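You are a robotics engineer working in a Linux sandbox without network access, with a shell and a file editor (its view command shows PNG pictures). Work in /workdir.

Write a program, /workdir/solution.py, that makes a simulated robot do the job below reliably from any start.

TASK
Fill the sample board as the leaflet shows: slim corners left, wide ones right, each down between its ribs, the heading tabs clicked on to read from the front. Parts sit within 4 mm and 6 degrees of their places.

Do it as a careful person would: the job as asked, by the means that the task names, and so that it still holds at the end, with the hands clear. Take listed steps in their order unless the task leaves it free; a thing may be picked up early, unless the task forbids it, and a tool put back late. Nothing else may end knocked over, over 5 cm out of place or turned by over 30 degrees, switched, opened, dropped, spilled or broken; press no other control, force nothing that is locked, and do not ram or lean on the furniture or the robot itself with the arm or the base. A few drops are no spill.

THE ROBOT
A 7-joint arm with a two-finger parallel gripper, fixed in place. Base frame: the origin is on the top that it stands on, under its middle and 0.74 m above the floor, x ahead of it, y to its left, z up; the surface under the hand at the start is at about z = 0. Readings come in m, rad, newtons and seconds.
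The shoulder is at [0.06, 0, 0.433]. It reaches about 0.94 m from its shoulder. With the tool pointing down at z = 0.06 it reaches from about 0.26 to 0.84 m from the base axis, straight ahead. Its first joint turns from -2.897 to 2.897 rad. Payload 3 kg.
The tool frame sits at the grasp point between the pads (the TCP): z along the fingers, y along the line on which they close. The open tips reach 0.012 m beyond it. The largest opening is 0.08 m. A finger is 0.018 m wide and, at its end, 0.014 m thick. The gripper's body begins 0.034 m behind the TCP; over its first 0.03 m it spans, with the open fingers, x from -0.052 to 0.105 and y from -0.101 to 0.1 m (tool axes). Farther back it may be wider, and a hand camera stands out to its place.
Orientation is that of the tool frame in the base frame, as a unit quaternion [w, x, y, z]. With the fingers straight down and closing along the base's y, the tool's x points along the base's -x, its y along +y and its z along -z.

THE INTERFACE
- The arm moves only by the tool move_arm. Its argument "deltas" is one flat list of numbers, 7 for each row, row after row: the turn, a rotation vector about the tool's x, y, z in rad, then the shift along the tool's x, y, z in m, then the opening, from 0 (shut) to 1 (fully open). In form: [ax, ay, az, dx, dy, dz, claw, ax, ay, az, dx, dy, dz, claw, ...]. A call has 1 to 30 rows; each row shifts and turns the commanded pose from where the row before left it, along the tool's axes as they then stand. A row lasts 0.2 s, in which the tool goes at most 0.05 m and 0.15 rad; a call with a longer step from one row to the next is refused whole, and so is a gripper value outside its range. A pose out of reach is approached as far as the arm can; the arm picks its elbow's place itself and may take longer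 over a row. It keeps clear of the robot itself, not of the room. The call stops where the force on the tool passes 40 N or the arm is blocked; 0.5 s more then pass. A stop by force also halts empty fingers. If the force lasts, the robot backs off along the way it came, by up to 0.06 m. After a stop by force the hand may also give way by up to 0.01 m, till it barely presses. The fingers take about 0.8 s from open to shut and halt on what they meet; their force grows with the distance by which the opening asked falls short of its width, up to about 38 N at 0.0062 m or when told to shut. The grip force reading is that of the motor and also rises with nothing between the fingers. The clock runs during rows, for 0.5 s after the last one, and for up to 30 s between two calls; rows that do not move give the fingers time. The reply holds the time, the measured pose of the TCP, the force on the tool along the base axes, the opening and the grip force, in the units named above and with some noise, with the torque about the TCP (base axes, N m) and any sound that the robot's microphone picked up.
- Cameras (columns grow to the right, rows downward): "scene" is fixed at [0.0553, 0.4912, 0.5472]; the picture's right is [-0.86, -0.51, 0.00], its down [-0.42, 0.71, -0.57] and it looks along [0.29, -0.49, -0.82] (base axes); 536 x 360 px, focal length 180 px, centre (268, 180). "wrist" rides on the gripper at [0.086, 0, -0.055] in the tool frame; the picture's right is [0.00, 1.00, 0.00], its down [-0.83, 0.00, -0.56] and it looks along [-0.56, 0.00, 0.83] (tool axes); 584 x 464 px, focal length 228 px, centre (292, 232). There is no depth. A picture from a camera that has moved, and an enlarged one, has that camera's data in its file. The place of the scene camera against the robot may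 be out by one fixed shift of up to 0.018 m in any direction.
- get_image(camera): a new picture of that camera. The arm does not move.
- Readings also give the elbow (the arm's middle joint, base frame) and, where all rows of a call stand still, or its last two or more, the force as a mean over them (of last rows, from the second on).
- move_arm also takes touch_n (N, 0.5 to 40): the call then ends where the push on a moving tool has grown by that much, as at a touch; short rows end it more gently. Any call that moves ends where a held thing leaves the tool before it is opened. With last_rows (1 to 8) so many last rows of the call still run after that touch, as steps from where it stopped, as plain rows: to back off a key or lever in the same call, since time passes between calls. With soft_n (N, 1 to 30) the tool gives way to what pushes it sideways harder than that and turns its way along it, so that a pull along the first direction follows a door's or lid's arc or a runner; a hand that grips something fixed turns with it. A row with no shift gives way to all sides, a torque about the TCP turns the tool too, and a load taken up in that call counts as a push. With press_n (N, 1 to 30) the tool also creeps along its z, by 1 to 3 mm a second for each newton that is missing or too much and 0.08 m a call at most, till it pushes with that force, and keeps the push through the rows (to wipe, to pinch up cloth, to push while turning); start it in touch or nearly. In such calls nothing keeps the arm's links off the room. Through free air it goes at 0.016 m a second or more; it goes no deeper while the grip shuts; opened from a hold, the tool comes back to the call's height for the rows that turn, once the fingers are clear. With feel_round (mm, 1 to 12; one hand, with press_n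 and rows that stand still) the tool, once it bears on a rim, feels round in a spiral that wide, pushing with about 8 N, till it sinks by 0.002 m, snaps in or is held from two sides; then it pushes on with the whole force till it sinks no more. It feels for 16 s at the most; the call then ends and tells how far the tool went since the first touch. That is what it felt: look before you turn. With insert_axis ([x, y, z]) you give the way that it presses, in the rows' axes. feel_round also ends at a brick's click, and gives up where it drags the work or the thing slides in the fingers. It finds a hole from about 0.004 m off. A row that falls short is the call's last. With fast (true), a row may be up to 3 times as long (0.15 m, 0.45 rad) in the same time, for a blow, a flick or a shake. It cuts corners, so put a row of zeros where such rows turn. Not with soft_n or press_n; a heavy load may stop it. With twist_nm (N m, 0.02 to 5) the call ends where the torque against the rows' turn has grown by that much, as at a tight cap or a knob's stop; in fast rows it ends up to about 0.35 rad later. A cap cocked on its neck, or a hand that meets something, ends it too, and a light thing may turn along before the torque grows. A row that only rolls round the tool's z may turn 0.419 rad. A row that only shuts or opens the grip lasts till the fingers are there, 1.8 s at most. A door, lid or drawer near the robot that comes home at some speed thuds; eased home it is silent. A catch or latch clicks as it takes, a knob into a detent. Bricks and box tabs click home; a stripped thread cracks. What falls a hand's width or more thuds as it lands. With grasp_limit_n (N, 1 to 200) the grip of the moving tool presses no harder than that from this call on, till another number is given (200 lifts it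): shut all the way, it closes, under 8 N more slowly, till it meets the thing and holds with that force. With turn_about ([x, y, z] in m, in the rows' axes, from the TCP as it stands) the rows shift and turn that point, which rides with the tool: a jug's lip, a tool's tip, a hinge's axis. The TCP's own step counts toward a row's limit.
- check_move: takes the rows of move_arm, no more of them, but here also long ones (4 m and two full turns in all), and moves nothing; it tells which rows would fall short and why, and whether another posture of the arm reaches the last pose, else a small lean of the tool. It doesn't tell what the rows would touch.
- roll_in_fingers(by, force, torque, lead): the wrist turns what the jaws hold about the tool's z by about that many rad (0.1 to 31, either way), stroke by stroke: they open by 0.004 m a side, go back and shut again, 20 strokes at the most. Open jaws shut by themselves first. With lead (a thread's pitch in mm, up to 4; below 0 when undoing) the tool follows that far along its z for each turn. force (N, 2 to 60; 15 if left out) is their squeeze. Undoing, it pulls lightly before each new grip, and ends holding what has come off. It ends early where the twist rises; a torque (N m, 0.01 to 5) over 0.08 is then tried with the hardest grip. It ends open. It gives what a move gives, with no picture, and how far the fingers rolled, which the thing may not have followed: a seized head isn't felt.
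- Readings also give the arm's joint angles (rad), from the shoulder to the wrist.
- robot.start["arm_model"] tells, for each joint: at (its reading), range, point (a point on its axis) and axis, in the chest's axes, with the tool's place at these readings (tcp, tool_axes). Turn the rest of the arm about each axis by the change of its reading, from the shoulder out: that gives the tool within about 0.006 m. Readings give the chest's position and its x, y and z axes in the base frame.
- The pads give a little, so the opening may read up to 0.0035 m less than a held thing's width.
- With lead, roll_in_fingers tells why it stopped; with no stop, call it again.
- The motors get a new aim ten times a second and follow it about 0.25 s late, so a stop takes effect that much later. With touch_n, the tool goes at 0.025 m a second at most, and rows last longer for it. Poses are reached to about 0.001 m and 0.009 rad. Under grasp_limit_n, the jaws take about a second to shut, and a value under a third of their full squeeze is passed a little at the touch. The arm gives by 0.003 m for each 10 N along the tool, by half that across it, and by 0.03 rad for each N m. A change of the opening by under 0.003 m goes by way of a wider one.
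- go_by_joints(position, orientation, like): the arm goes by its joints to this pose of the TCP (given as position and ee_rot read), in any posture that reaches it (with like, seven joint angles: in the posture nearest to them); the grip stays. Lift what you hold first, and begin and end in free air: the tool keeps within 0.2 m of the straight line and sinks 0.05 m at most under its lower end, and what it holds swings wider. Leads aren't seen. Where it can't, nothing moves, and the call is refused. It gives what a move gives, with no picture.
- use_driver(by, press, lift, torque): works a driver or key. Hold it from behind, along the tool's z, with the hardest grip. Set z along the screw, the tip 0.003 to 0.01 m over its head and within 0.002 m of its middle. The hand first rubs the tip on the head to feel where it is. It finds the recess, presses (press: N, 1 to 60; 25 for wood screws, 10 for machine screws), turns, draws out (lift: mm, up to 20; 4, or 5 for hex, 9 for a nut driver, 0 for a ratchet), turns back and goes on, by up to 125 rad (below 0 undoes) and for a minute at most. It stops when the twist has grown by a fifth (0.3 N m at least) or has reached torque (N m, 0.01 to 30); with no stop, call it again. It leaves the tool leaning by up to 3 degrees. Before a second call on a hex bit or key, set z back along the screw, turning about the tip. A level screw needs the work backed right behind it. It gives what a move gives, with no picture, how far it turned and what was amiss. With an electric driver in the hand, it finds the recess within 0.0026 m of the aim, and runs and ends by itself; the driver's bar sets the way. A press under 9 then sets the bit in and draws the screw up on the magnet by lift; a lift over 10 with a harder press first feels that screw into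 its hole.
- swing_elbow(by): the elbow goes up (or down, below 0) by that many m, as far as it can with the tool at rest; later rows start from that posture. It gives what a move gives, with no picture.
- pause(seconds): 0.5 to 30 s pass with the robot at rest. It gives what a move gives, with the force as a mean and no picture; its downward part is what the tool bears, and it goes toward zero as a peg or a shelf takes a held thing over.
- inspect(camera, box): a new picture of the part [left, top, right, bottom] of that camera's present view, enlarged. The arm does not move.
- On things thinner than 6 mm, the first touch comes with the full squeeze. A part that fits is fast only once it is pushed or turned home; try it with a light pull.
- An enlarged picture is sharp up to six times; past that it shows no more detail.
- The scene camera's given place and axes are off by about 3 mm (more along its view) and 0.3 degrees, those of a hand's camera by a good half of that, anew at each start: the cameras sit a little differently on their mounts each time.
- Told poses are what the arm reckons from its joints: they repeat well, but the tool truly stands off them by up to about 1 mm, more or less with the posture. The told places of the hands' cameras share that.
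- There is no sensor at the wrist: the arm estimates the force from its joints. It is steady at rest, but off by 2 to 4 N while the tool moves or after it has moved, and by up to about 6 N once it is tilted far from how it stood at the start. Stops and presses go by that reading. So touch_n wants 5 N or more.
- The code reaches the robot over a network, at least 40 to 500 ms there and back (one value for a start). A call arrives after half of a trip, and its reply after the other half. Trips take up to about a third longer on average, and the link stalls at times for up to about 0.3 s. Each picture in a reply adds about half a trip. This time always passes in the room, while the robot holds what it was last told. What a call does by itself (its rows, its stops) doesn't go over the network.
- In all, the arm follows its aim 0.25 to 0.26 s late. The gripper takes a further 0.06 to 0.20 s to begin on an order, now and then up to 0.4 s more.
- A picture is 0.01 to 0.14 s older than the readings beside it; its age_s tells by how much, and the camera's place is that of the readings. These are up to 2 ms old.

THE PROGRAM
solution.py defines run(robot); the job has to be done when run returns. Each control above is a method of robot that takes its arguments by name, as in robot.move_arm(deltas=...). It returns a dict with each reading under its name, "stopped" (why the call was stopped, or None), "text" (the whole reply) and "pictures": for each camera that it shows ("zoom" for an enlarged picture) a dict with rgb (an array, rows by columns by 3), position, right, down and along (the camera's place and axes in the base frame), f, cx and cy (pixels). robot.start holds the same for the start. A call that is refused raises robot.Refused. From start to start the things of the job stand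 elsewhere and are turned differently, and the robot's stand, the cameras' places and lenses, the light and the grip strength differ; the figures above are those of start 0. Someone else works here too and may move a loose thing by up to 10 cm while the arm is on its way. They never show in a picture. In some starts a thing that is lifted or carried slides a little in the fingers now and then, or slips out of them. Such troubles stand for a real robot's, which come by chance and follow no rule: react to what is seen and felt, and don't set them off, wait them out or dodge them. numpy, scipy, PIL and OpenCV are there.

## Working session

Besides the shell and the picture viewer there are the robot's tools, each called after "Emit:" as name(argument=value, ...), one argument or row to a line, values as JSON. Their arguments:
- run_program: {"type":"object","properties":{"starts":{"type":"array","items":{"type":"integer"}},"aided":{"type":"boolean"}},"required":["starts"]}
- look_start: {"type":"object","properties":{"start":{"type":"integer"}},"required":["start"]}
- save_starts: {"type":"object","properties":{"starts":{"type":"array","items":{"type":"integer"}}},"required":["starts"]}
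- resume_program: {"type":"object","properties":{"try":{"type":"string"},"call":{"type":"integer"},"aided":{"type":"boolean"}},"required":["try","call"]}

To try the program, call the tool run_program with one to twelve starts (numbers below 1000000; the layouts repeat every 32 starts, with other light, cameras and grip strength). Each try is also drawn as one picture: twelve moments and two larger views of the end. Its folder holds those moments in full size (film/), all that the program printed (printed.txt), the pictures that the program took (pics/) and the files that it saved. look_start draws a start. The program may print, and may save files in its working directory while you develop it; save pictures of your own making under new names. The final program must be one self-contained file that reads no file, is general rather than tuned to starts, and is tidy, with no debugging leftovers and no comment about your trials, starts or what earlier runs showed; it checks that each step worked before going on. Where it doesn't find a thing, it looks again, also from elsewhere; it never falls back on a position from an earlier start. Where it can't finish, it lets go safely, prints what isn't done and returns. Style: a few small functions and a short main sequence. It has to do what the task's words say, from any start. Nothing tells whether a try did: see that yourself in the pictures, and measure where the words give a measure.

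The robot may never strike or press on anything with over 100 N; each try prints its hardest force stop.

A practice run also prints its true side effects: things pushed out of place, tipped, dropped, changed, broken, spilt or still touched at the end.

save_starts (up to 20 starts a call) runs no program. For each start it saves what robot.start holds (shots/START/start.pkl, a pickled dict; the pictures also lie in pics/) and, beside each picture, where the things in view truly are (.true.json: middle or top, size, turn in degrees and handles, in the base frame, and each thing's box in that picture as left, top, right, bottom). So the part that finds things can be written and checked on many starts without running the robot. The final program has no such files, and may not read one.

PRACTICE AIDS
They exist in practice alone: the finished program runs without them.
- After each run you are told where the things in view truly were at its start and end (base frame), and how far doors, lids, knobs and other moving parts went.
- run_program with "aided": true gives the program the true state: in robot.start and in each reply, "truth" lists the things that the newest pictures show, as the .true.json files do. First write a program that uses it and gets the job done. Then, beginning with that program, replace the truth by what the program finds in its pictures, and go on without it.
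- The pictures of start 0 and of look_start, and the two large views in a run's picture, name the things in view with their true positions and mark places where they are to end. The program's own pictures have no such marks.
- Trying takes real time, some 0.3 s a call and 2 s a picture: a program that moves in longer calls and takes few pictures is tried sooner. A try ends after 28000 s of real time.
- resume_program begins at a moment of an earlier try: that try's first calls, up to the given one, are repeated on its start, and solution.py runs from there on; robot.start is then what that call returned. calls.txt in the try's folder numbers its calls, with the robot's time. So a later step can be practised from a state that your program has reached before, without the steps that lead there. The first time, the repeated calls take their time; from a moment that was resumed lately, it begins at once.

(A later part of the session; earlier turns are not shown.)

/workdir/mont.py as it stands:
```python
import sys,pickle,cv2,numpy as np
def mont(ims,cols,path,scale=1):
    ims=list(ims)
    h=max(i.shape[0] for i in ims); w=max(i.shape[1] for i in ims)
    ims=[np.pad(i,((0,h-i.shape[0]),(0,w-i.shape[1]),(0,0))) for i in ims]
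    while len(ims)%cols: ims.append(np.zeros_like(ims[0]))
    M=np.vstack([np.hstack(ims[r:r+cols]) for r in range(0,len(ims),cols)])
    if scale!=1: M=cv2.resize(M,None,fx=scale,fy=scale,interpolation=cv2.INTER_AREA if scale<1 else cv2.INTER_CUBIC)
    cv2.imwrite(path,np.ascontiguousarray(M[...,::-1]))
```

View /workdir/runs/057_start4813/film.png

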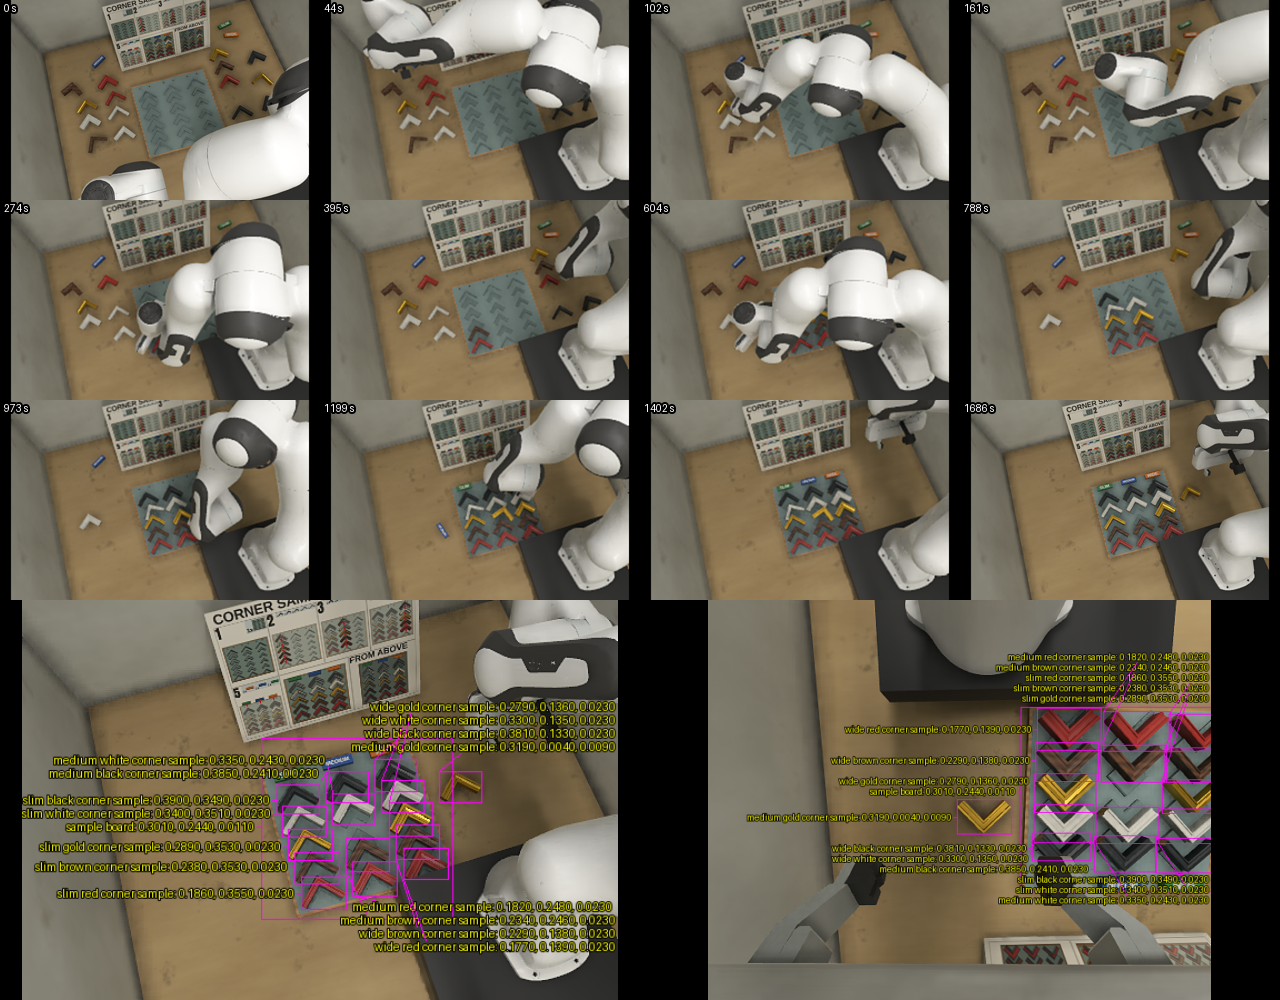

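```bash
cd /workdir && awk '$2>1300' runs/057_start4813/calls.txt | awk '{printf "%s:%s:%s ", $1,$2,substr($4,1,4)}'; echo; ls runs/057_start4813/pics | grep png | sort -n | tail -85 | tr '\n' ' '; cat p2_see.py
```

```text
854:1300.8:go_b 855:1302.6:go_b 856:1303.9:go_b 857:1305.2:go_b 858:1305.4:get_ 859:1308.2:move 860:1310.0:move 861:1311.4:move 862:1312.7:go_b 863:1314.0:go_b 864:1315.4:go_b 865:1317.0:go_b 866:1318.1:go_b 867:1318.3:get_ 868:1320.2:move 869:1321.9:move 870:1323.4:move 871:1325.0:move 872:1326.5:move 873:1328.1:move 874:1329.6:move 875:1331.2:move 876:1332.7:move 877:1334.3:move 878:1335.8:move 879:1337.4:move 880:1338.9:move 881:1340.5:move 882:1342.0:move 883:1343.5:move 884:1345.1:move 885:1346.7:move 886:1347.8:move 887:1348.1:get_ 888:1349.6:go_b 889:1351.0:move 890:1353.7:go_b 891:1354.8:go_b 892:1355.0:get_ 893:1356.7:go_b 894:1358.2:go_b 895:1359.3:go_b 896:1359.6:get_ 897:1361.3:go_b 898:1362.6:go_b 899:1362.9:get_ 900:1365.0:go_b 901:1367.3:go_b 902:1367.5:get_ 903:1370.2:go_b 904:1371.8:go_b 905:1373.2:go_b 906:1374.2:go_b 907:1374.5:get_ 908:1376.5:go_b 909:1377.5:go_b 910:1377.8:get_ 911:1379.6:go_b 912:1381.0:go_b 913:1382.5:go_b 914:1384.0:go_b 915:1385.0:go_b 916:1385.2:get_ 917:1387.2:go_b 918:1388.3:go_b 919:1388.5:get_ 920:1390.0:go_b 921:1392.0:go_b 922:1394.0:go_b 923:1396.1:go_b 924:1397.9:go_b 925:1398.2:get_ 926:1399.5:go_b 927:1402.5:go_b 928:1404.5:go_b 929:1405.8:go_b 930:1406.0:get_ 931:1412.4:go_b 932:1415.8:go_b 933:1417.3:move 934:1420.5:go_b 935:1422.1:go_b 936:1424.2:go_b 937:1425.3:go_b 938:1425.5:get_ 939:1427.6:move 940:1429.0:move 941:1430.1:move 942:1431.1:go_b 943:1433.5:go_b 944:1435.5:go_b 945:1437.5:move 946:1438.9:move 947:1440.2:move 948:1441.6:move 949:1441.9:get_ 950:1444.0:go_b 951:1445.6:move 952:1447.4:go_b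 953:1449.2:go_b 954:1450.2:go_b 955:1450.4:get_ 956:1453.2:move 957:1454.9:move 958:1456.2:move 959:1457.2:go_b 960:1458.9:go_b 961:1459.9:go_b 962:1460.1:get_ 963:1461.9:move 964:1464.6:move 965:1466.2:move 966:1467.4:move 967:1467.6:get_ 968:1469.3:go_b 969:1470.9:move 970:1472.6:go_b 971:1474.4:go_b 972:1476.0:go_b 973:1477.1:go_b 974:1477.3:get_ 975:1479.5:move 976:1480.6:move 977:1481.8:move 978:1482.8:go_b 979:1484.6:go_b 980:1486.2:go_b 981:1487.4:go_b 982:1488.7:go_b 983:1490.7:move 984:1491.9:move 985:1493.2:move 986:1494.6:move 987:1494.8:get_ 988:1497.9:go_b 989:1499.1:go_b 990:1500.6:move 991:1503.4:go_b 992:1504.5:go_b 993:1504.8:get_ 994:1506.4:go_b 995:1507.8:go_b 996:1509.1:go_b 997:1510.0:go_b 998:1510.2:get_ 999:1511.9:go_b 1000:1513.3:go_b 1001:1513.5:get_ 1002:1515.5:go_b 1003:1518.0:go_b 1004:1518.3:get_ 1005:1521.1:go_b 1006:1522.8:go_b 1007:1524.2:go_b 1008:1525.1:go_b 1009:1525.4:get_ 1010:1527.4:go_b 1011:1528.4:go_b 1012:1528.6:get_ 1013:1530.2:go_b 1014:1531.6:go_b 1015:1533.1:go_b 1016:1534.7:go_b 1017:1535.6:go_b 1018:1535.8:get_ 1019:1538.4:go_b 1020:1539.6:go_b 1021:1539.8:get_ 1022:1541.4:go_b 1023:1544.2:go_b 1024:1545.9:go_b 1025:1547.2:go_b 1026:1548.3:go_b 1027:1548.5:get_ 1028:1550.1:go_b 1029:1553.2:go_b 1030:1554.9:go_b 1031:1556.1:go_b 1032:1556.3:get_ 1033:1560.2:go_b 1034:1563.4:go_b 1035:1566.4:go_b 1036:1567.5:go_b 1037:1567.7:get_ 1038:1569.3:go_b 1039:1571.5:go_b 1040:1572.7:go_b 1041:1573.6:go_b 1042:1573.9:get_ 1043:1575.6:go_b 1044:1577.0:go_b 1045:1577.9:go_b 1046:1578.2:get_ 1047:1580.2:go_b 1048:1582.5:go_b 1049:1582.8:get_ 1050:1585.4:go_b 1051:1587.2:go_b 1052:1588.6:go_b 1053:1589.5:go_b 1054:1589.8:get_ 1055:1591.8:go_b 1056:1592.8:go_b 1057:1593.0:get_ 1058:1594.7:go_b 1059:1596.1:go_b 1060:1597.5:go_b 1061:1599.1:go_b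 1062:1600.0:go_b 1063:1600.3:get_ 1064:1602.8:go_b 1065:1604.6:go_b 1066:1604.9:get_ 1067:1606.3:go_b 1068:1608.4:go_b 1069:1610.2:go_b 1070:1611.8:go_b 1071:1613.0:go_b 1072:1613.2:get_ 1073:1614.5:go_b 1074:1617.5:go_b 1075:1619.3:go_b 1076:1620.5:go_b 1077:1620.8:get_ 1078:1624.7:go_b 1079:1627.8:go_b 1080:1631.1:go_b 1081:1632.2:go_b 1082:1632.4:get_ 1083:1634.1:go_b 1084:1635.3:go_b 1085:1637.3:go_b 1086:1639.0:go_b 1087:1639.2:get_ 1088:1640.9:go_b 1089:1642.3:go_b 1090:1642.5:get_ 1091:1644.6:go_b 1092:1647.0:go_b 1093:1647.3:get_ 1094:1650.1:go_b 1095:1651.8:go_b 1096:1653.2:go_b 1097:1654.1:go_b 1098:1654.4:get_ 1099:1656.4:go_b 1100:1657.4:go_b 1101:1657.6:get_ 1102:1659.2:go_b 1103:1660.6:go_b 1104:1662.1:go_b 1105:1663.7:go_b 1106:1664.6:go_b 1107:1664.9:get_ 1108:1667.0:go_b 1109:1668.1:go_b 1110:1668.3:get_ 1111:1669.8:go_b 1112:1671.8:go_b 1113:1673.5:go_b 1114:1675.6:go_b 1115:1677.4:go_b 1116:1677.6:get_ 1117:1679.1:go_b 1118:1682.1:go_b 1119:1684.3:go_b 1120:1685.5:go_b 1121:1685.8:get_ 
592_wrist.png 597_wrist.png 630_wrist.png 644_wrist.png 651_wrist.png 660_wrist.png 666_wrist.png 673_wrist.png 682_wrist.png 703_wrist.png 712_wrist.png 723_wrist.png 729_wrist.png 735_wrist.png 743_wrist.png 751_wrist.png 759_wrist.png 776_wrist.png 784_wrist.png 794_wrist.png 802_wrist.png 810_wrist.png 830_wrist.png 835_wrist.png 838_wrist.png 841_wrist.png 847_wrist.png 851_wrist.png 856_wrist.png 859_wrist.png 865_wrist.png 870_wrist.png 877_wrist.png 887_wrist.png 907_wrist.png 916_wrist.png 925_wrist.png 946_wrist.png 951_wrist.png 955_wrist.png 958_wrist.png 961_wrist.png 966_wrist.png 969_wrist.png 975_wrist.png 978_wrist.png 984_wrist.png 990_wrist.png 998_wrist.png 1009_wrist.png 1015_wrist.png 1022_wrist.png 1027_wrist.png 1035_wrist.png 1048_wrist.png 1054_wrist.png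 1059_wrist.png 1062_wrist.png 1065_wrist.png 1070_wrist.png 1073_wrist.png 1079_wrist.png 1082_wrist.png 1088_wrist.png 1094_wrist.png 1099_wrist.png 1104_wrist.png 1108_wrist.png 1111_wrist.png 1116_wrist.png 1119_wrist.png 1125_wrist.png 1128_wrist.png 1134_wrist.png 1139_wrist.png 1144_wrist.png 1150_wrist.png 1153_wrist.png 1156_wrist.png 1161_wrist.png 1164_wrist.png 1170_wrist.png 1173_wrist.png 1179_wrist.png 1184_wrist.png # ---------------------------------------------------------------- seeing

FLAT, FREE = at(0.001, 0.001, 0, 0.02), at(0.001, 0.001, 0.001, 0.02, 0.025, 0.025)  # the steps of a fit


def tints(rgb):
    log = np.log(cv2.GaussianBlur(np.float32(rgb), (0, 0), 0.7) + 6)
    return np.dstack([log[..., 0] - log[..., 1], log[..., 2] - log[..., 1], log.mean(-1)])


def shade_gaps(tint, brightness_weight):
    """For each colour, how unlike it each pixel is."""
    weight = np.float32([1, 1, brightness_weight])
    gaps = []
    for start, end in np.float32(list(SHADES.values())) * weight:
        offset, line = tint * weight - start, end - start
        share = np.clip(offset @ line / (line @ line + 1e-9), 0, 1)
        gaps.append(np.square(offset - share[..., None] * line).sum(-1))
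    return np.array(gaps)


def fill_patches(mask, trim):
    """A mask with its holes and bites filled in, and without specks and lines less than trim pixels across."""
    cv2.drawContours(mask, cv2.findContours(mask, cv2.RETR_EXTERNAL, cv2.CHAIN_APPROX_SIMPLE)[0], -1, 1, cv2.FILLED)
    mask = cv2.morphologyEx(mask, cv2.MORPH_OPEN, cv2.getStructuringElement(cv2.MORPH_ELLIPSE, (trim, trim)))
    for patch in cv2.findContours(mask, cv2.RETR_EXTERNAL, cv2.CHAIN_APPROX_SIMPLE)[0]:
        if cv2.contourArea(patch) > 0.35 * cv2.contourArea(cv2.convexHull(patch)):
            cv2.fillConvexPoly(mask, cv2.convexHull(patch), 1)
    return mask


class View:
    """A picture of the hand camera, sorted into colours, with what the hand hides left out."""

    def __init__(self, picture, hand, opening, grey, mount):
        self.told = np.eye(4)
        self.told[:3] = np.transpose([picture[key] for key in ("right", "down", "along", "position")])
        self.focal, self.centre = picture["f"], np.array([picture["cx"], picture["cy"]]) - 0.5
        self.remount(mount)
        self.tint = tints(picture["rgb"]) - grey
        self.clear = np.ones(self.tint.shape[:2], np.float32)
        for box in fingers(opening) + [((-0.022, 0.022), (-0.104, 0.104), (0.036, 0.06))]:
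            self.hide(carry(hand, lattice(box, 1)))
        ground = self.clear * (shade_gaps(self.tint, 0).argmin(0) < 2)
        light, weight = (cv2.GaussianBlur(image, (0, 0), 20) for image in (ground * self.tint[..., 2], ground))
        self.tint[..., 2] -= light / (weight + 1e-6)
        gaps = shade_gaps(self.tint, 0.2)
        self.label, self.label_but_tabs = np.uint8(gaps.argmin(0)), np.uint8(gaps[:-len(TAB_COLOURS)].argmin(0))

    def remount(self, mount):
        """Corrects the camera's told place by a shift and a turn in its own axes."""
        error = np.eye(4)
        error[:3, :3], error[:3, 3] = Rotation.from_rotvec(mount[3:]).as_matrix(), mount[:3]
        self.camera = self.told @ error
        self.eye = self.camera[:3, 3]

    def pixels(self, points):
        seen = (points - self.eye) @ self.camera[:3, :3]
        return self.centre + self.focal * seen[..., :2] / np.maximum(seen[..., 2:], 0.01)

    def on_plane(self, pixels, z):
        rays = np.c_[(pixels - self.centre) / self.focal, np.ones(len(pixels))] @ self.camera[:3, :3].T
        return self.eye + rays * (z - self.eye[2]) / rays[:, 2:]

    def hide(self, points):
        hull = cv2.convexHull(np.int32(self.pixels(points).round()))
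        cv2.fillConvexPoly(self.clear, hull, 0)
        cv2.polylines(self.clear, [hull], True, 0, 5)

    def without(self, corners):
        """The same view with these corners left out."""
        view = copy(self)
        view.clear = self.clear.copy()
        for corner in corners:
            leg = lattice(((0, LEG), (0, corner.width), (0, THICKNESS)), 1)
            view.hide(carry(frame(corner.pose), leg))
            view.hide(carry(frame(corner.pose), leg[:, [1, 0, 2]]))
        return view

    def paint(self, colour, *lookalikes):
        label = self.label if colour in TAB_COLOURS else self.label_but_tabs
        mask = np.uint8(np.isin(label, [list(SHADES).index(name) for name in (colour, *lookalikes)]))
        if colour in ("black", "blue", "green"):  # the wood's tint bleeds a pixel deep into these
            mask = cv2.dilate(mask, cv2.getStructuringElement(cv2.MORPH_CROSS, (3, 3)))
        if colour in TAB_COLOURS:
            mask = fill_patches(mask, int(0.003 * self.focal / self.eye[2]) * 2 + 1)
        return cv2.GaussianBlur(np.float32(mask), (0, 0), 0.8)

    def steepness(self, points):
        """How well points are seen, from 1 (from straight above) down to 0 (from the side)."""
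        squares = np.square(self.eye - points)
        return 1 / (1 + 16 * (squares[..., :2].sum(-1) / squares[..., 2]) ** 2)

    def read(self, image, points):
        """The values of an image at points (rows by columns by 3) of the room; 0 outside the picture."""
        return cv2.remap(image, np.float32(self.pixels(points)), None, cv2.INTER_LINEAR)


def floor_grid(pose, half, step):
    """A square of level points round a pose, in rows along its x and columns along its y."""
    points = carry(frame(pose), lattice(((-half, half), (-half, half), (0, 0)), step))
    side = round(len(points) ** 0.5)
    return points.reshape(side, side, 3)


def largest_patch(mask, trim):
    """The largest connected part of a mask that is at least trim cells across."""
    mask = cv2.morphologyEx(np.uint8(mask), cv2.MORPH_OPEN, np.ones((trim, trim), np.uint8))
    count, labels, stats, _ = cv2.connectedComponentsWithStats(mask)
    return labels == (1 + stats[1:, cv2.CC_STAT_AREA].argmax() if count > 1 else -1)


def spot_board(view):
    """The rough pose of the board, or None unless all its felt is in view."""
    grid = floor_grid(at(*view.eye[:2], FELT_Z), 0.6, 0.003)
    felt = grid[largest_patch(view.read(view.paint("felt") * view.clear, grid) > 0.5, 5)]
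    if len(felt) < 4:
        return None
    centre, size, degrees = cv2.minAreaRect(np.float32(felt[:, :2]))
    if np.abs(np.sort(size) - 2 * FELT_HALF).max() > 0.02:
        return None
    yaw = np.radians(degrees) + (size[0] > size[1]) * np.pi / 2
    return at(*centre, yaw=wrap(yaw + np.pi * (np.cos(yaw - bearing(centre)) < 0)))


def follow_board(view, board):
    """The rough pose of a board that was seen before and now holds pieces: where most felt and least wood is."""
    votes, found = (view.paint("felt") - view.paint("table")) * view.clear, []
    for turn in np.arange(-0.3, 0.3, 0.015):
        grid = floor_grid(board + at(z=FELT_Z, yaw=turn), 0.3, 0.002)
        sums = cv2.boxFilter(view.read(votes, grid), -1, np.int32(2 * FELT_HALF[::-1] / 0.002) | 1)
        sums[np.linalg.norm(grid[..., :2] - board[:2], axis=-1) > 0.12] = -1
        found.append((sums.max(), at(*grid.reshape(-1, 3)[sums.argmax(), :2], yaw=board[3] + turn)))
    return max(found, key=lambda pair: pair[0])[1]


def felt_border(view):
    """The places in the picture, finer than a pixel, where felt or grey turns into wood."""
    warmth = view.tint[..., 0] - view.tint[..., 1] - 0.17
    clear = cv2.erode(view.clear, np.ones((21, 21)))
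    found = []
    for du, dv in ((1, 0), (0, 1)):
        here, there = warmth[:-1, :-1], np.roll(warmth, (-dv, -du), (0, 1))[:-1, :-1]
        v, u = np.nonzero((here * there < 0) & (clear[:-1, :-1] > 0))
        share = here[v, u] / (here[v, u] - there[v, u])
        found.append(np.c_[u + share * du, v + share * dv])
    return np.concatenate(found)


def calibrate(views, board):
    """Fits the camera's mount and the board's pose to the felt's border. Also gives the misfit, in pixels."""
    def misfit(x, view, pixels):
        view.remount(x[:6])
        points = view.on_plane(pixels, FELT_Z)
        outside = (np.abs(local(at(x[6], x[7], yaw=x[8]), points)[:, :2]) - FELT_HALF).max(1)
        return outside * view.focal / np.linalg.norm(points - view.eye, axis=1) - 100 * x[9]

    def misfits(x, edges):
        return np.concatenate([misfit(x, view, pixels) for view, pixels in edges] + [x[:6] / 0.01])

    x = np.r_[np.zeros(6), board[[0, 1, 3]], 0]
    borders = [(view, felt_border(view)) for view in views]
    for reach in (12, 4, 1.5):
        edges = [(view, pixels[np.abs(misfit(x, view, pixels)) < reach]) for view, pixels in borders]
        x = least_squares(misfits, x, args=(edges,), loss="cauchy", f_scale=reach / 5, x_scale=0.001).x
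    return x[:6], at(x[6], x[7], yaw=x[8]), np.median(np.abs(misfits(x, edges)))


class Room:
    """The table between its walls and the leaflet on it, as a map of heights."""
    CELL, HALF = 0.001, 0.9

    def __init__(self, views, board):
        self.board = board
        grid = floor_grid(board, 0.8, 0.004)
        wood = np.max([view.read(view.paint("table") * view.clear, grid) for view in views], 0) > 0.6
        wood |= (np.abs(local(board, grid)[..., :2]) < FELT_HALF + 2 * RIM).all(-1)
        wood = largest_patch(wood, 3)
        table = grid[wood]
        self.axes = min((at(yaw=board[3] + turn) for turn in np.arange(-0.3, 0.3, 0.005)),
                        key=lambda axes: np.ptp(local(axes, table)[:, 1]))
        x, y, _ = local(self.axes, table).T
        self.front, self.back, self.right, self.left = x.min(), x.max(), y.min(), y.max()
        x, y, _ = np.moveaxis(local(self.axes, grid), -1, 0)
        behind = (local(board, grid)[..., 0] > 0) & (x < self.back) & (y > self.right) & (y < self.left)
        leaflet = largest_patch(behind & ~wood, 9)
        self.foot, self.sides = x[leaflet].min(), (y[leaflet].min(), y[leaflet].max())
        self.wedge = carry(frame(self.axes), np.array([(self.foot + u, v, z) for v in self.sides for u, z in (
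            (0, 0), (LEAFLET_DEPTH, 0), (LEAFLET_DEPTH, LEAFLET_HEIGHT))]))
        self.bare = self.draw_heights()

    def coordinates(self, pose):
        """The x and the y of each cell of the map in the frame of a level pose."""
        line = np.linspace(-self.HALF, self.HALF, round(2 * self.HALF / self.CELL) + 1, dtype=np.float32)
        x, y, cos, sin = np.float32([*pose[:2], np.cos(pose[3]), np.sin(pose[3])])
        u, v = line[:, None] - x, line - y
        return cos * u + sin * v, cos * v - sin * u

    def draw_heights(self):
        (x, y), gap = self.coordinates(self.axes), 0.007
        slope = LEAFLET_HEIGHT / (LEAFLET_DEPTH - 0.025)  # a wider berth high up, where the bulky wrist passes
        heights = np.clip((x + gap - float(self.foot)) * slope, 0, LEAFLET_HEIGHT + 2 * gap)
        heights *= (y > self.sides[0] - gap) & (y < self.sides[1] + gap)
        heights[(x > self.back - gap) | (y < self.right + gap) | (y > self.left - gap)] = 2
        (x, y), half = self.coordinates(self.board), FELT_HALF + RIM + 0.005
        heights[(np.abs(x) < half[0]) & (np.abs(y) < half[1])] = FELT_Z
        return heights

    def heights_with(self, pieces, without=None):
        """The map with the known pieces drawn into it; one that is left out leaves bare table, if it lay on that."""
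        heights = self.bare.copy()
        for piece in sorted((p for p in pieces if p.pose is not None), key=lambda p: (p.pose[2], p is without)):
            if piece is not without or piece.pose[2] == 0:
                corners = top_of(piece, piece.pose)
                cells, top = self.cells(corners)[:, ::-1].copy(), (corners[:, 2].max() + 0.002) * (piece is not without)
                cv2.fillPoly(heights, [cells], top)
                cv2.polylines(heights, [cells], True, top, 4)
        return heights

    def blank(self, view):
        """Leaves the floor, the walls, the leaflet and the robot's plate out of a view."""
        points = view.on_plane(np.argwhere(np.ones_like(view.clear))[:, ::-1], 0)
        on_table = (self.under(points) < 0.02) & (local(self.axes, points)[:, 0] > self.front + 0.02)
        view.clear *= on_table.reshape(view.clear.shape)
        view.hide(self.wedge)
        view.hide(lattice(PLATE, 1))

    def cells(self, points):
        last = len(self.bare) - 1
        return np.int32(np.clip((points[..., :2] + self.HALF) / self.CELL + 0.5, 0, last))

    def under(self, points, heights=None):
        cells = self.cells(points)
        return (self.bare if heights is None else heights)[cells[..., 0], cells[..., 1]]


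def sample_outline(piece):
    """Points along the upper edge of a piece, the outward normals there, and whether the flank below is painted."""
    start = piece.outline[:, :2]
    sides = np.roll(start, -1, 0) - start
    lengths = np.linalg.norm(sides, axis=1)
    counts = np.int32(np.ceil(lengths / 0.009))
    side = np.repeat(np.arange(len(counts)), counts)
    share = np.concatenate([(np.arange(count) + 0.5) / count for count in counts])
    points = np.c_[start[side] + share[:, None] * sides[side], piece.outline[side, 2]]
    return points, np.c_[sides[side, 1], -sides[side, 0], 0 * side] / lengths[side, None], piece.outline[side, 3]


def likeness(piece, matrices, sights, reach):
    """For each placing of a piece, from 0 to 1: how well its paint fills its outline and ends there."""
    points, normals, painted = sample_outline(piece)
    tops, normals = carry(matrices, points), normals @ np.swapaxes(matrices[:, :3, :3], 1, 2)
    total, weight, best_seen = 0, 1e-9, 0
    for view, paint in sights:
        slant = (view.eye - tops) / (view.eye - tops)[..., 2:]
        facing = (slant * normals).sum(-1)
        flank = (facing > 0) * painted
        edges = tops - (flank * points[:, 2])[..., None] * matrices[:, None, :3, 2]
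        seen = view.read(view.clear, edges - reach * normals) * view.read(view.clear, edges + reach * normals)
        # A flank that is seen at a grazing angle mirrors the ground, so its foot is a poor witness.
        trust = seen * np.where(flank * (facing < 0.5), 0.3, 1) * view.steepness(tops)
        contrast = sum(view.read(paint, edges - k * reach * normals) - view.read(paint, edges + k * reach * normals)
                       for k in (0.5, 1)) / 2
        filled = (seen * view.read(paint, tops - 0.006 * normals)).sum(1) / (seen.sum(1) + 1e-9)
        total, weight = total + (trust * contrast).sum(1) * filled, weight + trust.sum(1)
        best_seen = np.maximum(best_seen, seen.mean(1))
    return total / weight * np.minimum(best_seen / 0.6, 1)


def fit(piece, sights, start, steps, place=frame):
    """Climbs from a start to the pose whose placing best explains the pictures; gives it with its likeness."""
    moves = np.array([move for move in product(*[(0, -step, step) if step else (0,) for step in steps])
                      if np.count_nonzero(move) <= 3])
    for scale in (4, 4, 2, 2, 2, 1, 1, 1, 0.5, 0.5, 0.25, 0.25):
        trials = start + scale * moves
        start = trials[likeness(piece, place(trials), sights, max(0.0015 * scale, 0.002)).argmax()]
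    return start, likeness(piece, place(start[None]), sights, 0.003)[0]


def prop_up(piece, sights, level):
    """A piece's level pose, unless it fits clearly better as propped up."""
    free, score = fit(piece, sights, level, FREE)
    raised = np.abs(top_of(piece, free) - top_of(piece, level))[:, 2].max() > 0.006
    return free if raised and score > likeness(piece, frame([level]), sights, 0.003)[0] + 0.08 else level


def draw_word(text):
    """A tab's lettering, in pixels of 0.5 mm."""
    word = cv2.putText(np.zeros((120, 800), np.uint8), text, (20, 100), cv2.FONT_HERSHEY_SIMPLEX, 3, 255, 12)
    x, y, w, h = cv2.boundingRect(word)
    size = [round(length / 0.0005) for length in LETTERING[text]]
    word = cv2.resize(np.float32(word[y:y + h, x:x + w]), size, interpolation=cv2.INTER_AREA)
    return cv2.GaussianBlur(word, (0, 0), 1.2)


def read_tab(tab, pose, views):
    """Turns a tab's pose the way its lettering runs; also tells how well that could be read."""
    face = floor_grid(compose(pose, at(z=TAB_HEIGHT, yaw=-np.pi / 2)), 0.03, 0.0005)[41:-41]
    word, match = draw_word(tab.text), np.zeros(2)
    for view in views:
        patch = view.read(view.tint, face)[..., 2]
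        match += view.read(view.clear, face).mean() * np.array([cv2.matchTemplate(
            np.float32(turned), word, cv2.TM_CCOEFF_NORMED).max() for turned in (patch, patch[::-1, ::-1])])
    return compose(pose, at(yaw=np.pi * match.argmax())), match.max()


def shows_moulding(corner, view):
    """Whether a dark line runs along one of a corner's legs; its back has none."""
    face = floor_grid(compose(corner.pose, at(LEG / 2, LEG / 2, 0.016)), LEG / 2, 0.0005)
    light, width = view.read(view.tint, face)[..., 2], round(corner.width / 0.0005)
    across = np.median(np.array([light, light.T])[:, width:-8, 3:width - 2], 1)
    banks = np.minimum(np.maximum.accumulate(across, 1), np.maximum.accumulate(across[:, ::-1], 1)[:, ::-1])
    return (banks - across).max() > 0.05


def shows_face(piece, view):
    """Whether a piece lies face up. The pose of a tab that does is turned the way it reads."""
    if not piece.text:
        return shows_moulding(piece, view)
    turned, match = read_tab(piece, piece.pose, [view])
    if match > 0.45:
        piece.pose = turned
    return match > 0.45


def likely_poses(piece, sights, room, heights):
    """Rough poses, best first and each in another spot, at which a piece of this colour may lie."""
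    grid = floor_grid(room.board, 0.7, 0.005)
    grid[..., 2] = room.under(grid, heights)
    votes = sum(view.steepness(grid) * view.read((paint - 0.4) * view.clear, grid + (0, 0, 0.015))
                for view, paint in sights)
    seeds = grid[(votes > 0.01) & (room.under(grid) < 0.02)]
    poses = np.array([at(*seed, yaw) for seed in seeds for yaw in np.arange(0, 2 * np.pi, 0.2)]).reshape(-1, 6)
    if len(poses):
        middle = piece.outline[::len(piece.outline) // 2, :3].mean(0) * (1, 1, 0)
        poses[:, :3] = carry(frame(poses), -middle[None])[:, 0]
        batches = np.array_split(poses, len(poses) // 2000 + 1)
        scores = np.concatenate([likeness(piece, frame(batch), sights, 0.007) for batch in batches])
        while scores.max() > 0.15:
            best = poses[scores.argmax()]
            scores[np.linalg.norm(poses[:, :2] - best[:2], axis=1) < 0.03] = 0
            yield best


def is_seen_home(piece, pieces, views):
    """Whether a piece is seen in its place, rather than none or one of another width."""
    sights = [(view, view.paint(piece.colour)) for view in views]
    fits = {other: fit(other, sights, piece.goal, FLAT) for other in pieces if other.colour == piece.colour}
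    (pose, score), best = fits[piece], max(score for _, score in fits.values())
    return score > max(0.3, best - 0.12) and apart(piece, pose, piece.goal) < 0.004


def shows_board(view, room, pieces):
    """Whether felt and wood are seen where they belong, which they aren't if the board has been moved."""
    room.blank(view)
    for piece in pieces:
        if piece.pose is not None:
            view.hide(carry(frame(piece.pose), rim_points(piece)))
    grid = floor_grid(up(room.board, FELT_Z), 0.25, 0.003)
    outside = (np.abs(local(room.board, grid)[..., :2]) - FELT_HALF).max(-1)
    wood, felt = (view.read(view.paint(colour) * view.clear, grid) > 0.6 for colour in ("table", "felt"))
    return largest_patch(wood & (outside < -0.003) | felt & (outside > RIM + 0.003), 3).sum() < 60


def weigh_spot(loose, rough, sights, rest):
    """How each piece would lie at a rough pose, and how likely it is there; a tilt does not decide between widths."""
    near = [sight for sight in sights if sight[0].read(sight[0].clear, top_of(loose[0], rough)[None]).any()]
    level = [fit(piece, near, rough, up(FLAT, 0.001 * (rough[2] > 0)))[0] for piece in loose]
    poses = [prop_up(piece, near, pose) for piece, pose in zip(loose, level)]
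    as_level, as_propped = np.transpose([likeness(piece, frame(both), rest, 0.003)
                                         for piece, *both in zip(loose, level, poses)])
    return poses, as_level + as_propped.max() - as_level.max()


def search(loose, known, views, room):
    """Finds loose pieces of one colour anywhere on the table or the board."""
    colour = loose[0].colour
    sights = [(view, view.paint(colour)) for view in views]
    rest = [(view.without([piece for piece in known if piece.colour == colour]), paint) for view, paint in sights]
    roughs = likely_poses(loose[len(loose) // 2], rest, room, room.heights_with(known))
    spots = [weigh_spot(loose, rough, sights, rest) for rough in islice(roughs, len(loose) + 2)]
    if spots:
        poses, scores = map(np.array, zip(*spots))
        for spot, number in zip(*linear_sum_assignment(-scores)):
            piece, pose = loose[number], poses[spot, number]
            if scores[spot, number] > 0.35:
                piece.pose = read_tab(piece, pose, views)[0] if piece.text else pose


def search_standing(corner, known, views, room):
    """Finds a corner that stands on its side, by its lower leg."""
    leg = replace(corner, outline=slab((LEG - corner.width) / 2, THICKNESS / 2, corner.width))
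    search([leg], known, views, room)
    if leg.pose is not None:
        corner.pose, corner.lie = leg.pose * (1, 1, 1, 1, 0, 0), "standing"


def find_pieces(pieces, views, room):
    """Finds the loose pieces; the pose of one that isn't seen is None. One with nothing under it lies flat."""
    seated, loose = [piece for piece in pieces if piece.seated], [piece for piece in pieces if not piece.seated]
    for piece in pieces:
        piece.pose, piece.lie = piece.goal if piece.seated else None, "up"
    for colour in dict.fromkeys(piece.colour for piece in loose):
        search([piece for piece in loose if piece.colour == colour], seated, views, room)
    for piece in loose:
        if piece.pose is not None and piece.pose[2] != 0:
            props = room.under(carry(frame(piece.pose), rim_points(piece)), room.heights_with(pieces, piece))
            if not ((props > 0.01) & (props < 0.06)).any():
                sights = [(view, view.paint(piece.colour)) for view in views]
                piece.pose, _ = fit(piece, sights, piece.pose * (1, 1, 0, 1, 0, 0), FLAT)
        elif piece.pose is None and not piece.text:
            search_standing(piece, [other for other in pieces if other.pose is not None], views, room)


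def refit(piece, view, start, spread, steps, place=frame):
    """Fits a piece in one view, beginning anywhere within spread of start."""
    sights = [(view, view.paint(piece.colour, *LOOKALIKES.get(piece.colour, ())))]
    scale = np.where(steps, steps, 1)
    trials = start + scale * lattice([(-r, r) for r in spread / scale], 5)
    return fit(piece, sights, trials[likeness(piece, place(trials), sights, 0.006).argmax()], steps, place)
```

```bash
cd /workdir && cat off.py | head -80; python3 - <<'E'
from off import *
from PIL import Image
ims=[]
for n in [951,998,1009,1015,1022,1027,1035,1054]:
    im=np.array(Image.open(f'runs/057_start4813/pics/{n}_wrist.png').convert('RGB')); cv2.putText(im,str(n),(5,20),0,.7,(255,255,0),2); ims.append(im)
mont(ims,3,'v/a.png')
E
```

```text
import pickle,glob,numpy as np,cv2,time,sys
from mont import mont
for f in sorted(glob.glob('p[0-9]_*.py')): exec(compile(open(f).read(),f,'exec'))
np.set_printoptions(suppress=True,linewidth=200)
def mm(p): return None if p is None else "(%.0f %.0f %.0f %.0f° %.0f° %.0f°)"%(*(p[:3]*1e3),*np.degrees(wrap(p[3:])))
def draw(im,view,piece,M,col=(0,255,0),k=1):
    P=carry(M,piece.outline[:,:3]); cv2.polylines(im,[np.int32(((view.pixels(P)+.5)*k-.5)*16)],True,col,1,cv2.LINE_AA,4)
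SHOW=np.array([(220,190,130),(120,170,170),(0,0,0),(255,255,255),(255,230,0),(110,50,20),(255,0,0),(0,200,0),(0,0,255),(255,120,0)],np.uint8)
def labim(v): return (SHOW[v.label]*(.5+.5*v.clear[...,None])+np.array([60,0,60])*(1-v.clear[...,None])).astype(np.uint8)
class Rec:
    def __init__(s,run,start):
        D=pickle.load(open(f'runs/{run:03d}_start{start}/rec.pkl','rb')); s.D=D
        s.looks={r['pic']:r for r in D['rec'] if r['kind']=='look'}; s.fits={r['pic']:r for r in D['rec'] if r['kind']=='refit'}
        s.surveys=[r for r in D['rec'] if r['kind']=='survey']
    def mount(s,i): return ([r for r in s.surveys if r['pic']<i] or s.surveys)[-1 if i>s.surveys[0]['pic'] else 0]['mount']
    def view(s,i,mount=None): L=s.looks[i]; return View(L['picture'],L['hand'],L['width'],s.D['grey'],s.mount(i) if mount is None else mount)
    def rgb(s,i): return s.looks[i]['picture']['rgb']
    def job(s,k=0,find=False,n=10):
        S=s.surveys[k]; job=Job.__new__(Job); job.mount=S['mount']; job.ids=list(range(S['pic']-n+1,S['pic']+1)); job.views=V=[s.view(i,S['mount']) for i in job.ids]
        job.room=Room(V,S['board']); job.pieces=list_pieces()
        for v in V: job.room.blank(v)
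        for p,q,t in zip(job.pieces,S['poses'],S.get('seated',[0]*18)): p.goal=compose(S['board'],p.slot); p.pose=q; p.seated=t
        if find:
            find_pieces(job.pieces,V,job.room)
        class FakeArm:
            pose=at(.4,0,.1,0,.3); barred=[]
            def reaches(s,p): return True
        job.arm=FakeArm(); return job
    def crop(s,i,k=2,half=100,lab=False):
        v=s.view(i); F=s.fits[i]; p={p.name:p for p in list_pieces()}[F['piece']]
        im=cv2.resize(labim(v) if lab else s.rgb(i),None,fx=k,fy=k,interpolation=cv2.INTER_CUBIC)
        if F['true'] is not None: draw(im,v,p,frame(F['true']*(1,1,1,1,0,0)),(0,255,0),k)
        draw(im,v,p,F['M'],(255,0,255),k)
        c=np.int32(v.pixels(carry(F['M0'],np.array([[.028,.028,.01]] if not p.text else [[0,0,.01]])))[0]*k); h=half*k
        return cv2.copyMakeBorder(im,h,h,h,h,cv2.BORDER_CONSTANT)[c[1]:c[1]+2*h,c[0]:c[0]+2*h]
    def overlay(s,job,j,k=1,lab=False):
        v=job.views[j]; im=cv2.resize(labim(v) if lab else s.rgb(job.ids[j]),None,fx=k,fy=k,interpolation=cv2.INTER_CUBIC)
        for p in job.pieces:
            if p.pose is not None: draw(im,v,p,frame(p.pose),(255,0,255),k)
        return im
def height_map(room,pieces,without=None): return room.heights_with(pieces,without)
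def why(room,heights,poses,opening,load=np.zeros((0,3))):
    way=refine(poses,.02,.2)
    for i,pose in list(enumerate(way))[::-1]:
        for n,pts in [(f'hand{k}',lattice(b,.02)) for k,b in enumerate(HAND)]+[(f'fing{k}',lattice(b,.006)) for k,b in enumerate(fingers(opening))]+[('load',load)]:
            P=carry(frame(pose),pts)
            if not is_free(room,heights,P):
                k=(P[:,2]-room.under(P,heights)).argmin(); return f'{n} {i}/{len(way)} '+(f'{P[k].round(3)} h={room.under(P,heights)[k]:.3f}' if P[k,2]<room.under(P,heights)[k] else 'plate')
    J=postures(room,way)
    if J is None:
        for pose in way[::-1]:
            if postures(room,pose[None]) is None:
                if postures(None,pose[None]) is not None: return f'walls at {mm(pose)}'
                q=solve_arm(pose[None])[0][0]; ok=np.isfinite(q).all(-1)&(np.abs(q[:,4])<1.7)
                if not ok.any(): return f'no ik {mm(pose)}'
                q=q[ok]; ex=np.maximum(JOINT_RANGE[:,0]-q,q-JOINT_RANGE[:,1]); b=ex.max(1).argmin()
                return f'joint {ex[b].argmax()+1} {q[b].round(2)} at {mm(pose)}'
    if np.abs(np.diff(J[:,3:],axis=0)).max()>=.7: return 'jump'
    return 'ok'
def explain(job,p,target,sl=slice(0,30)):
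    room=job.room; H=height_map(room,job.pieces); O=height_map(room,[q for q in job.pieces if q is not p])
    for g in list_grasps(p)[sl]:
        h=compose(p.pose,g.pose); a=why(room,H,route(room,job.arm.pose,hover(h,p.pose))+[h],g.opening)
        h2=compose(target,g.held); trip=[hover(h,p.pose)]+route(room,hover(h,p.pose),hover(h2,target))+[h2]
        print('     ',mm(g.pose),a,'|',why(room,O,trip,g.opening,local(g.held,rim_points(p))))
```

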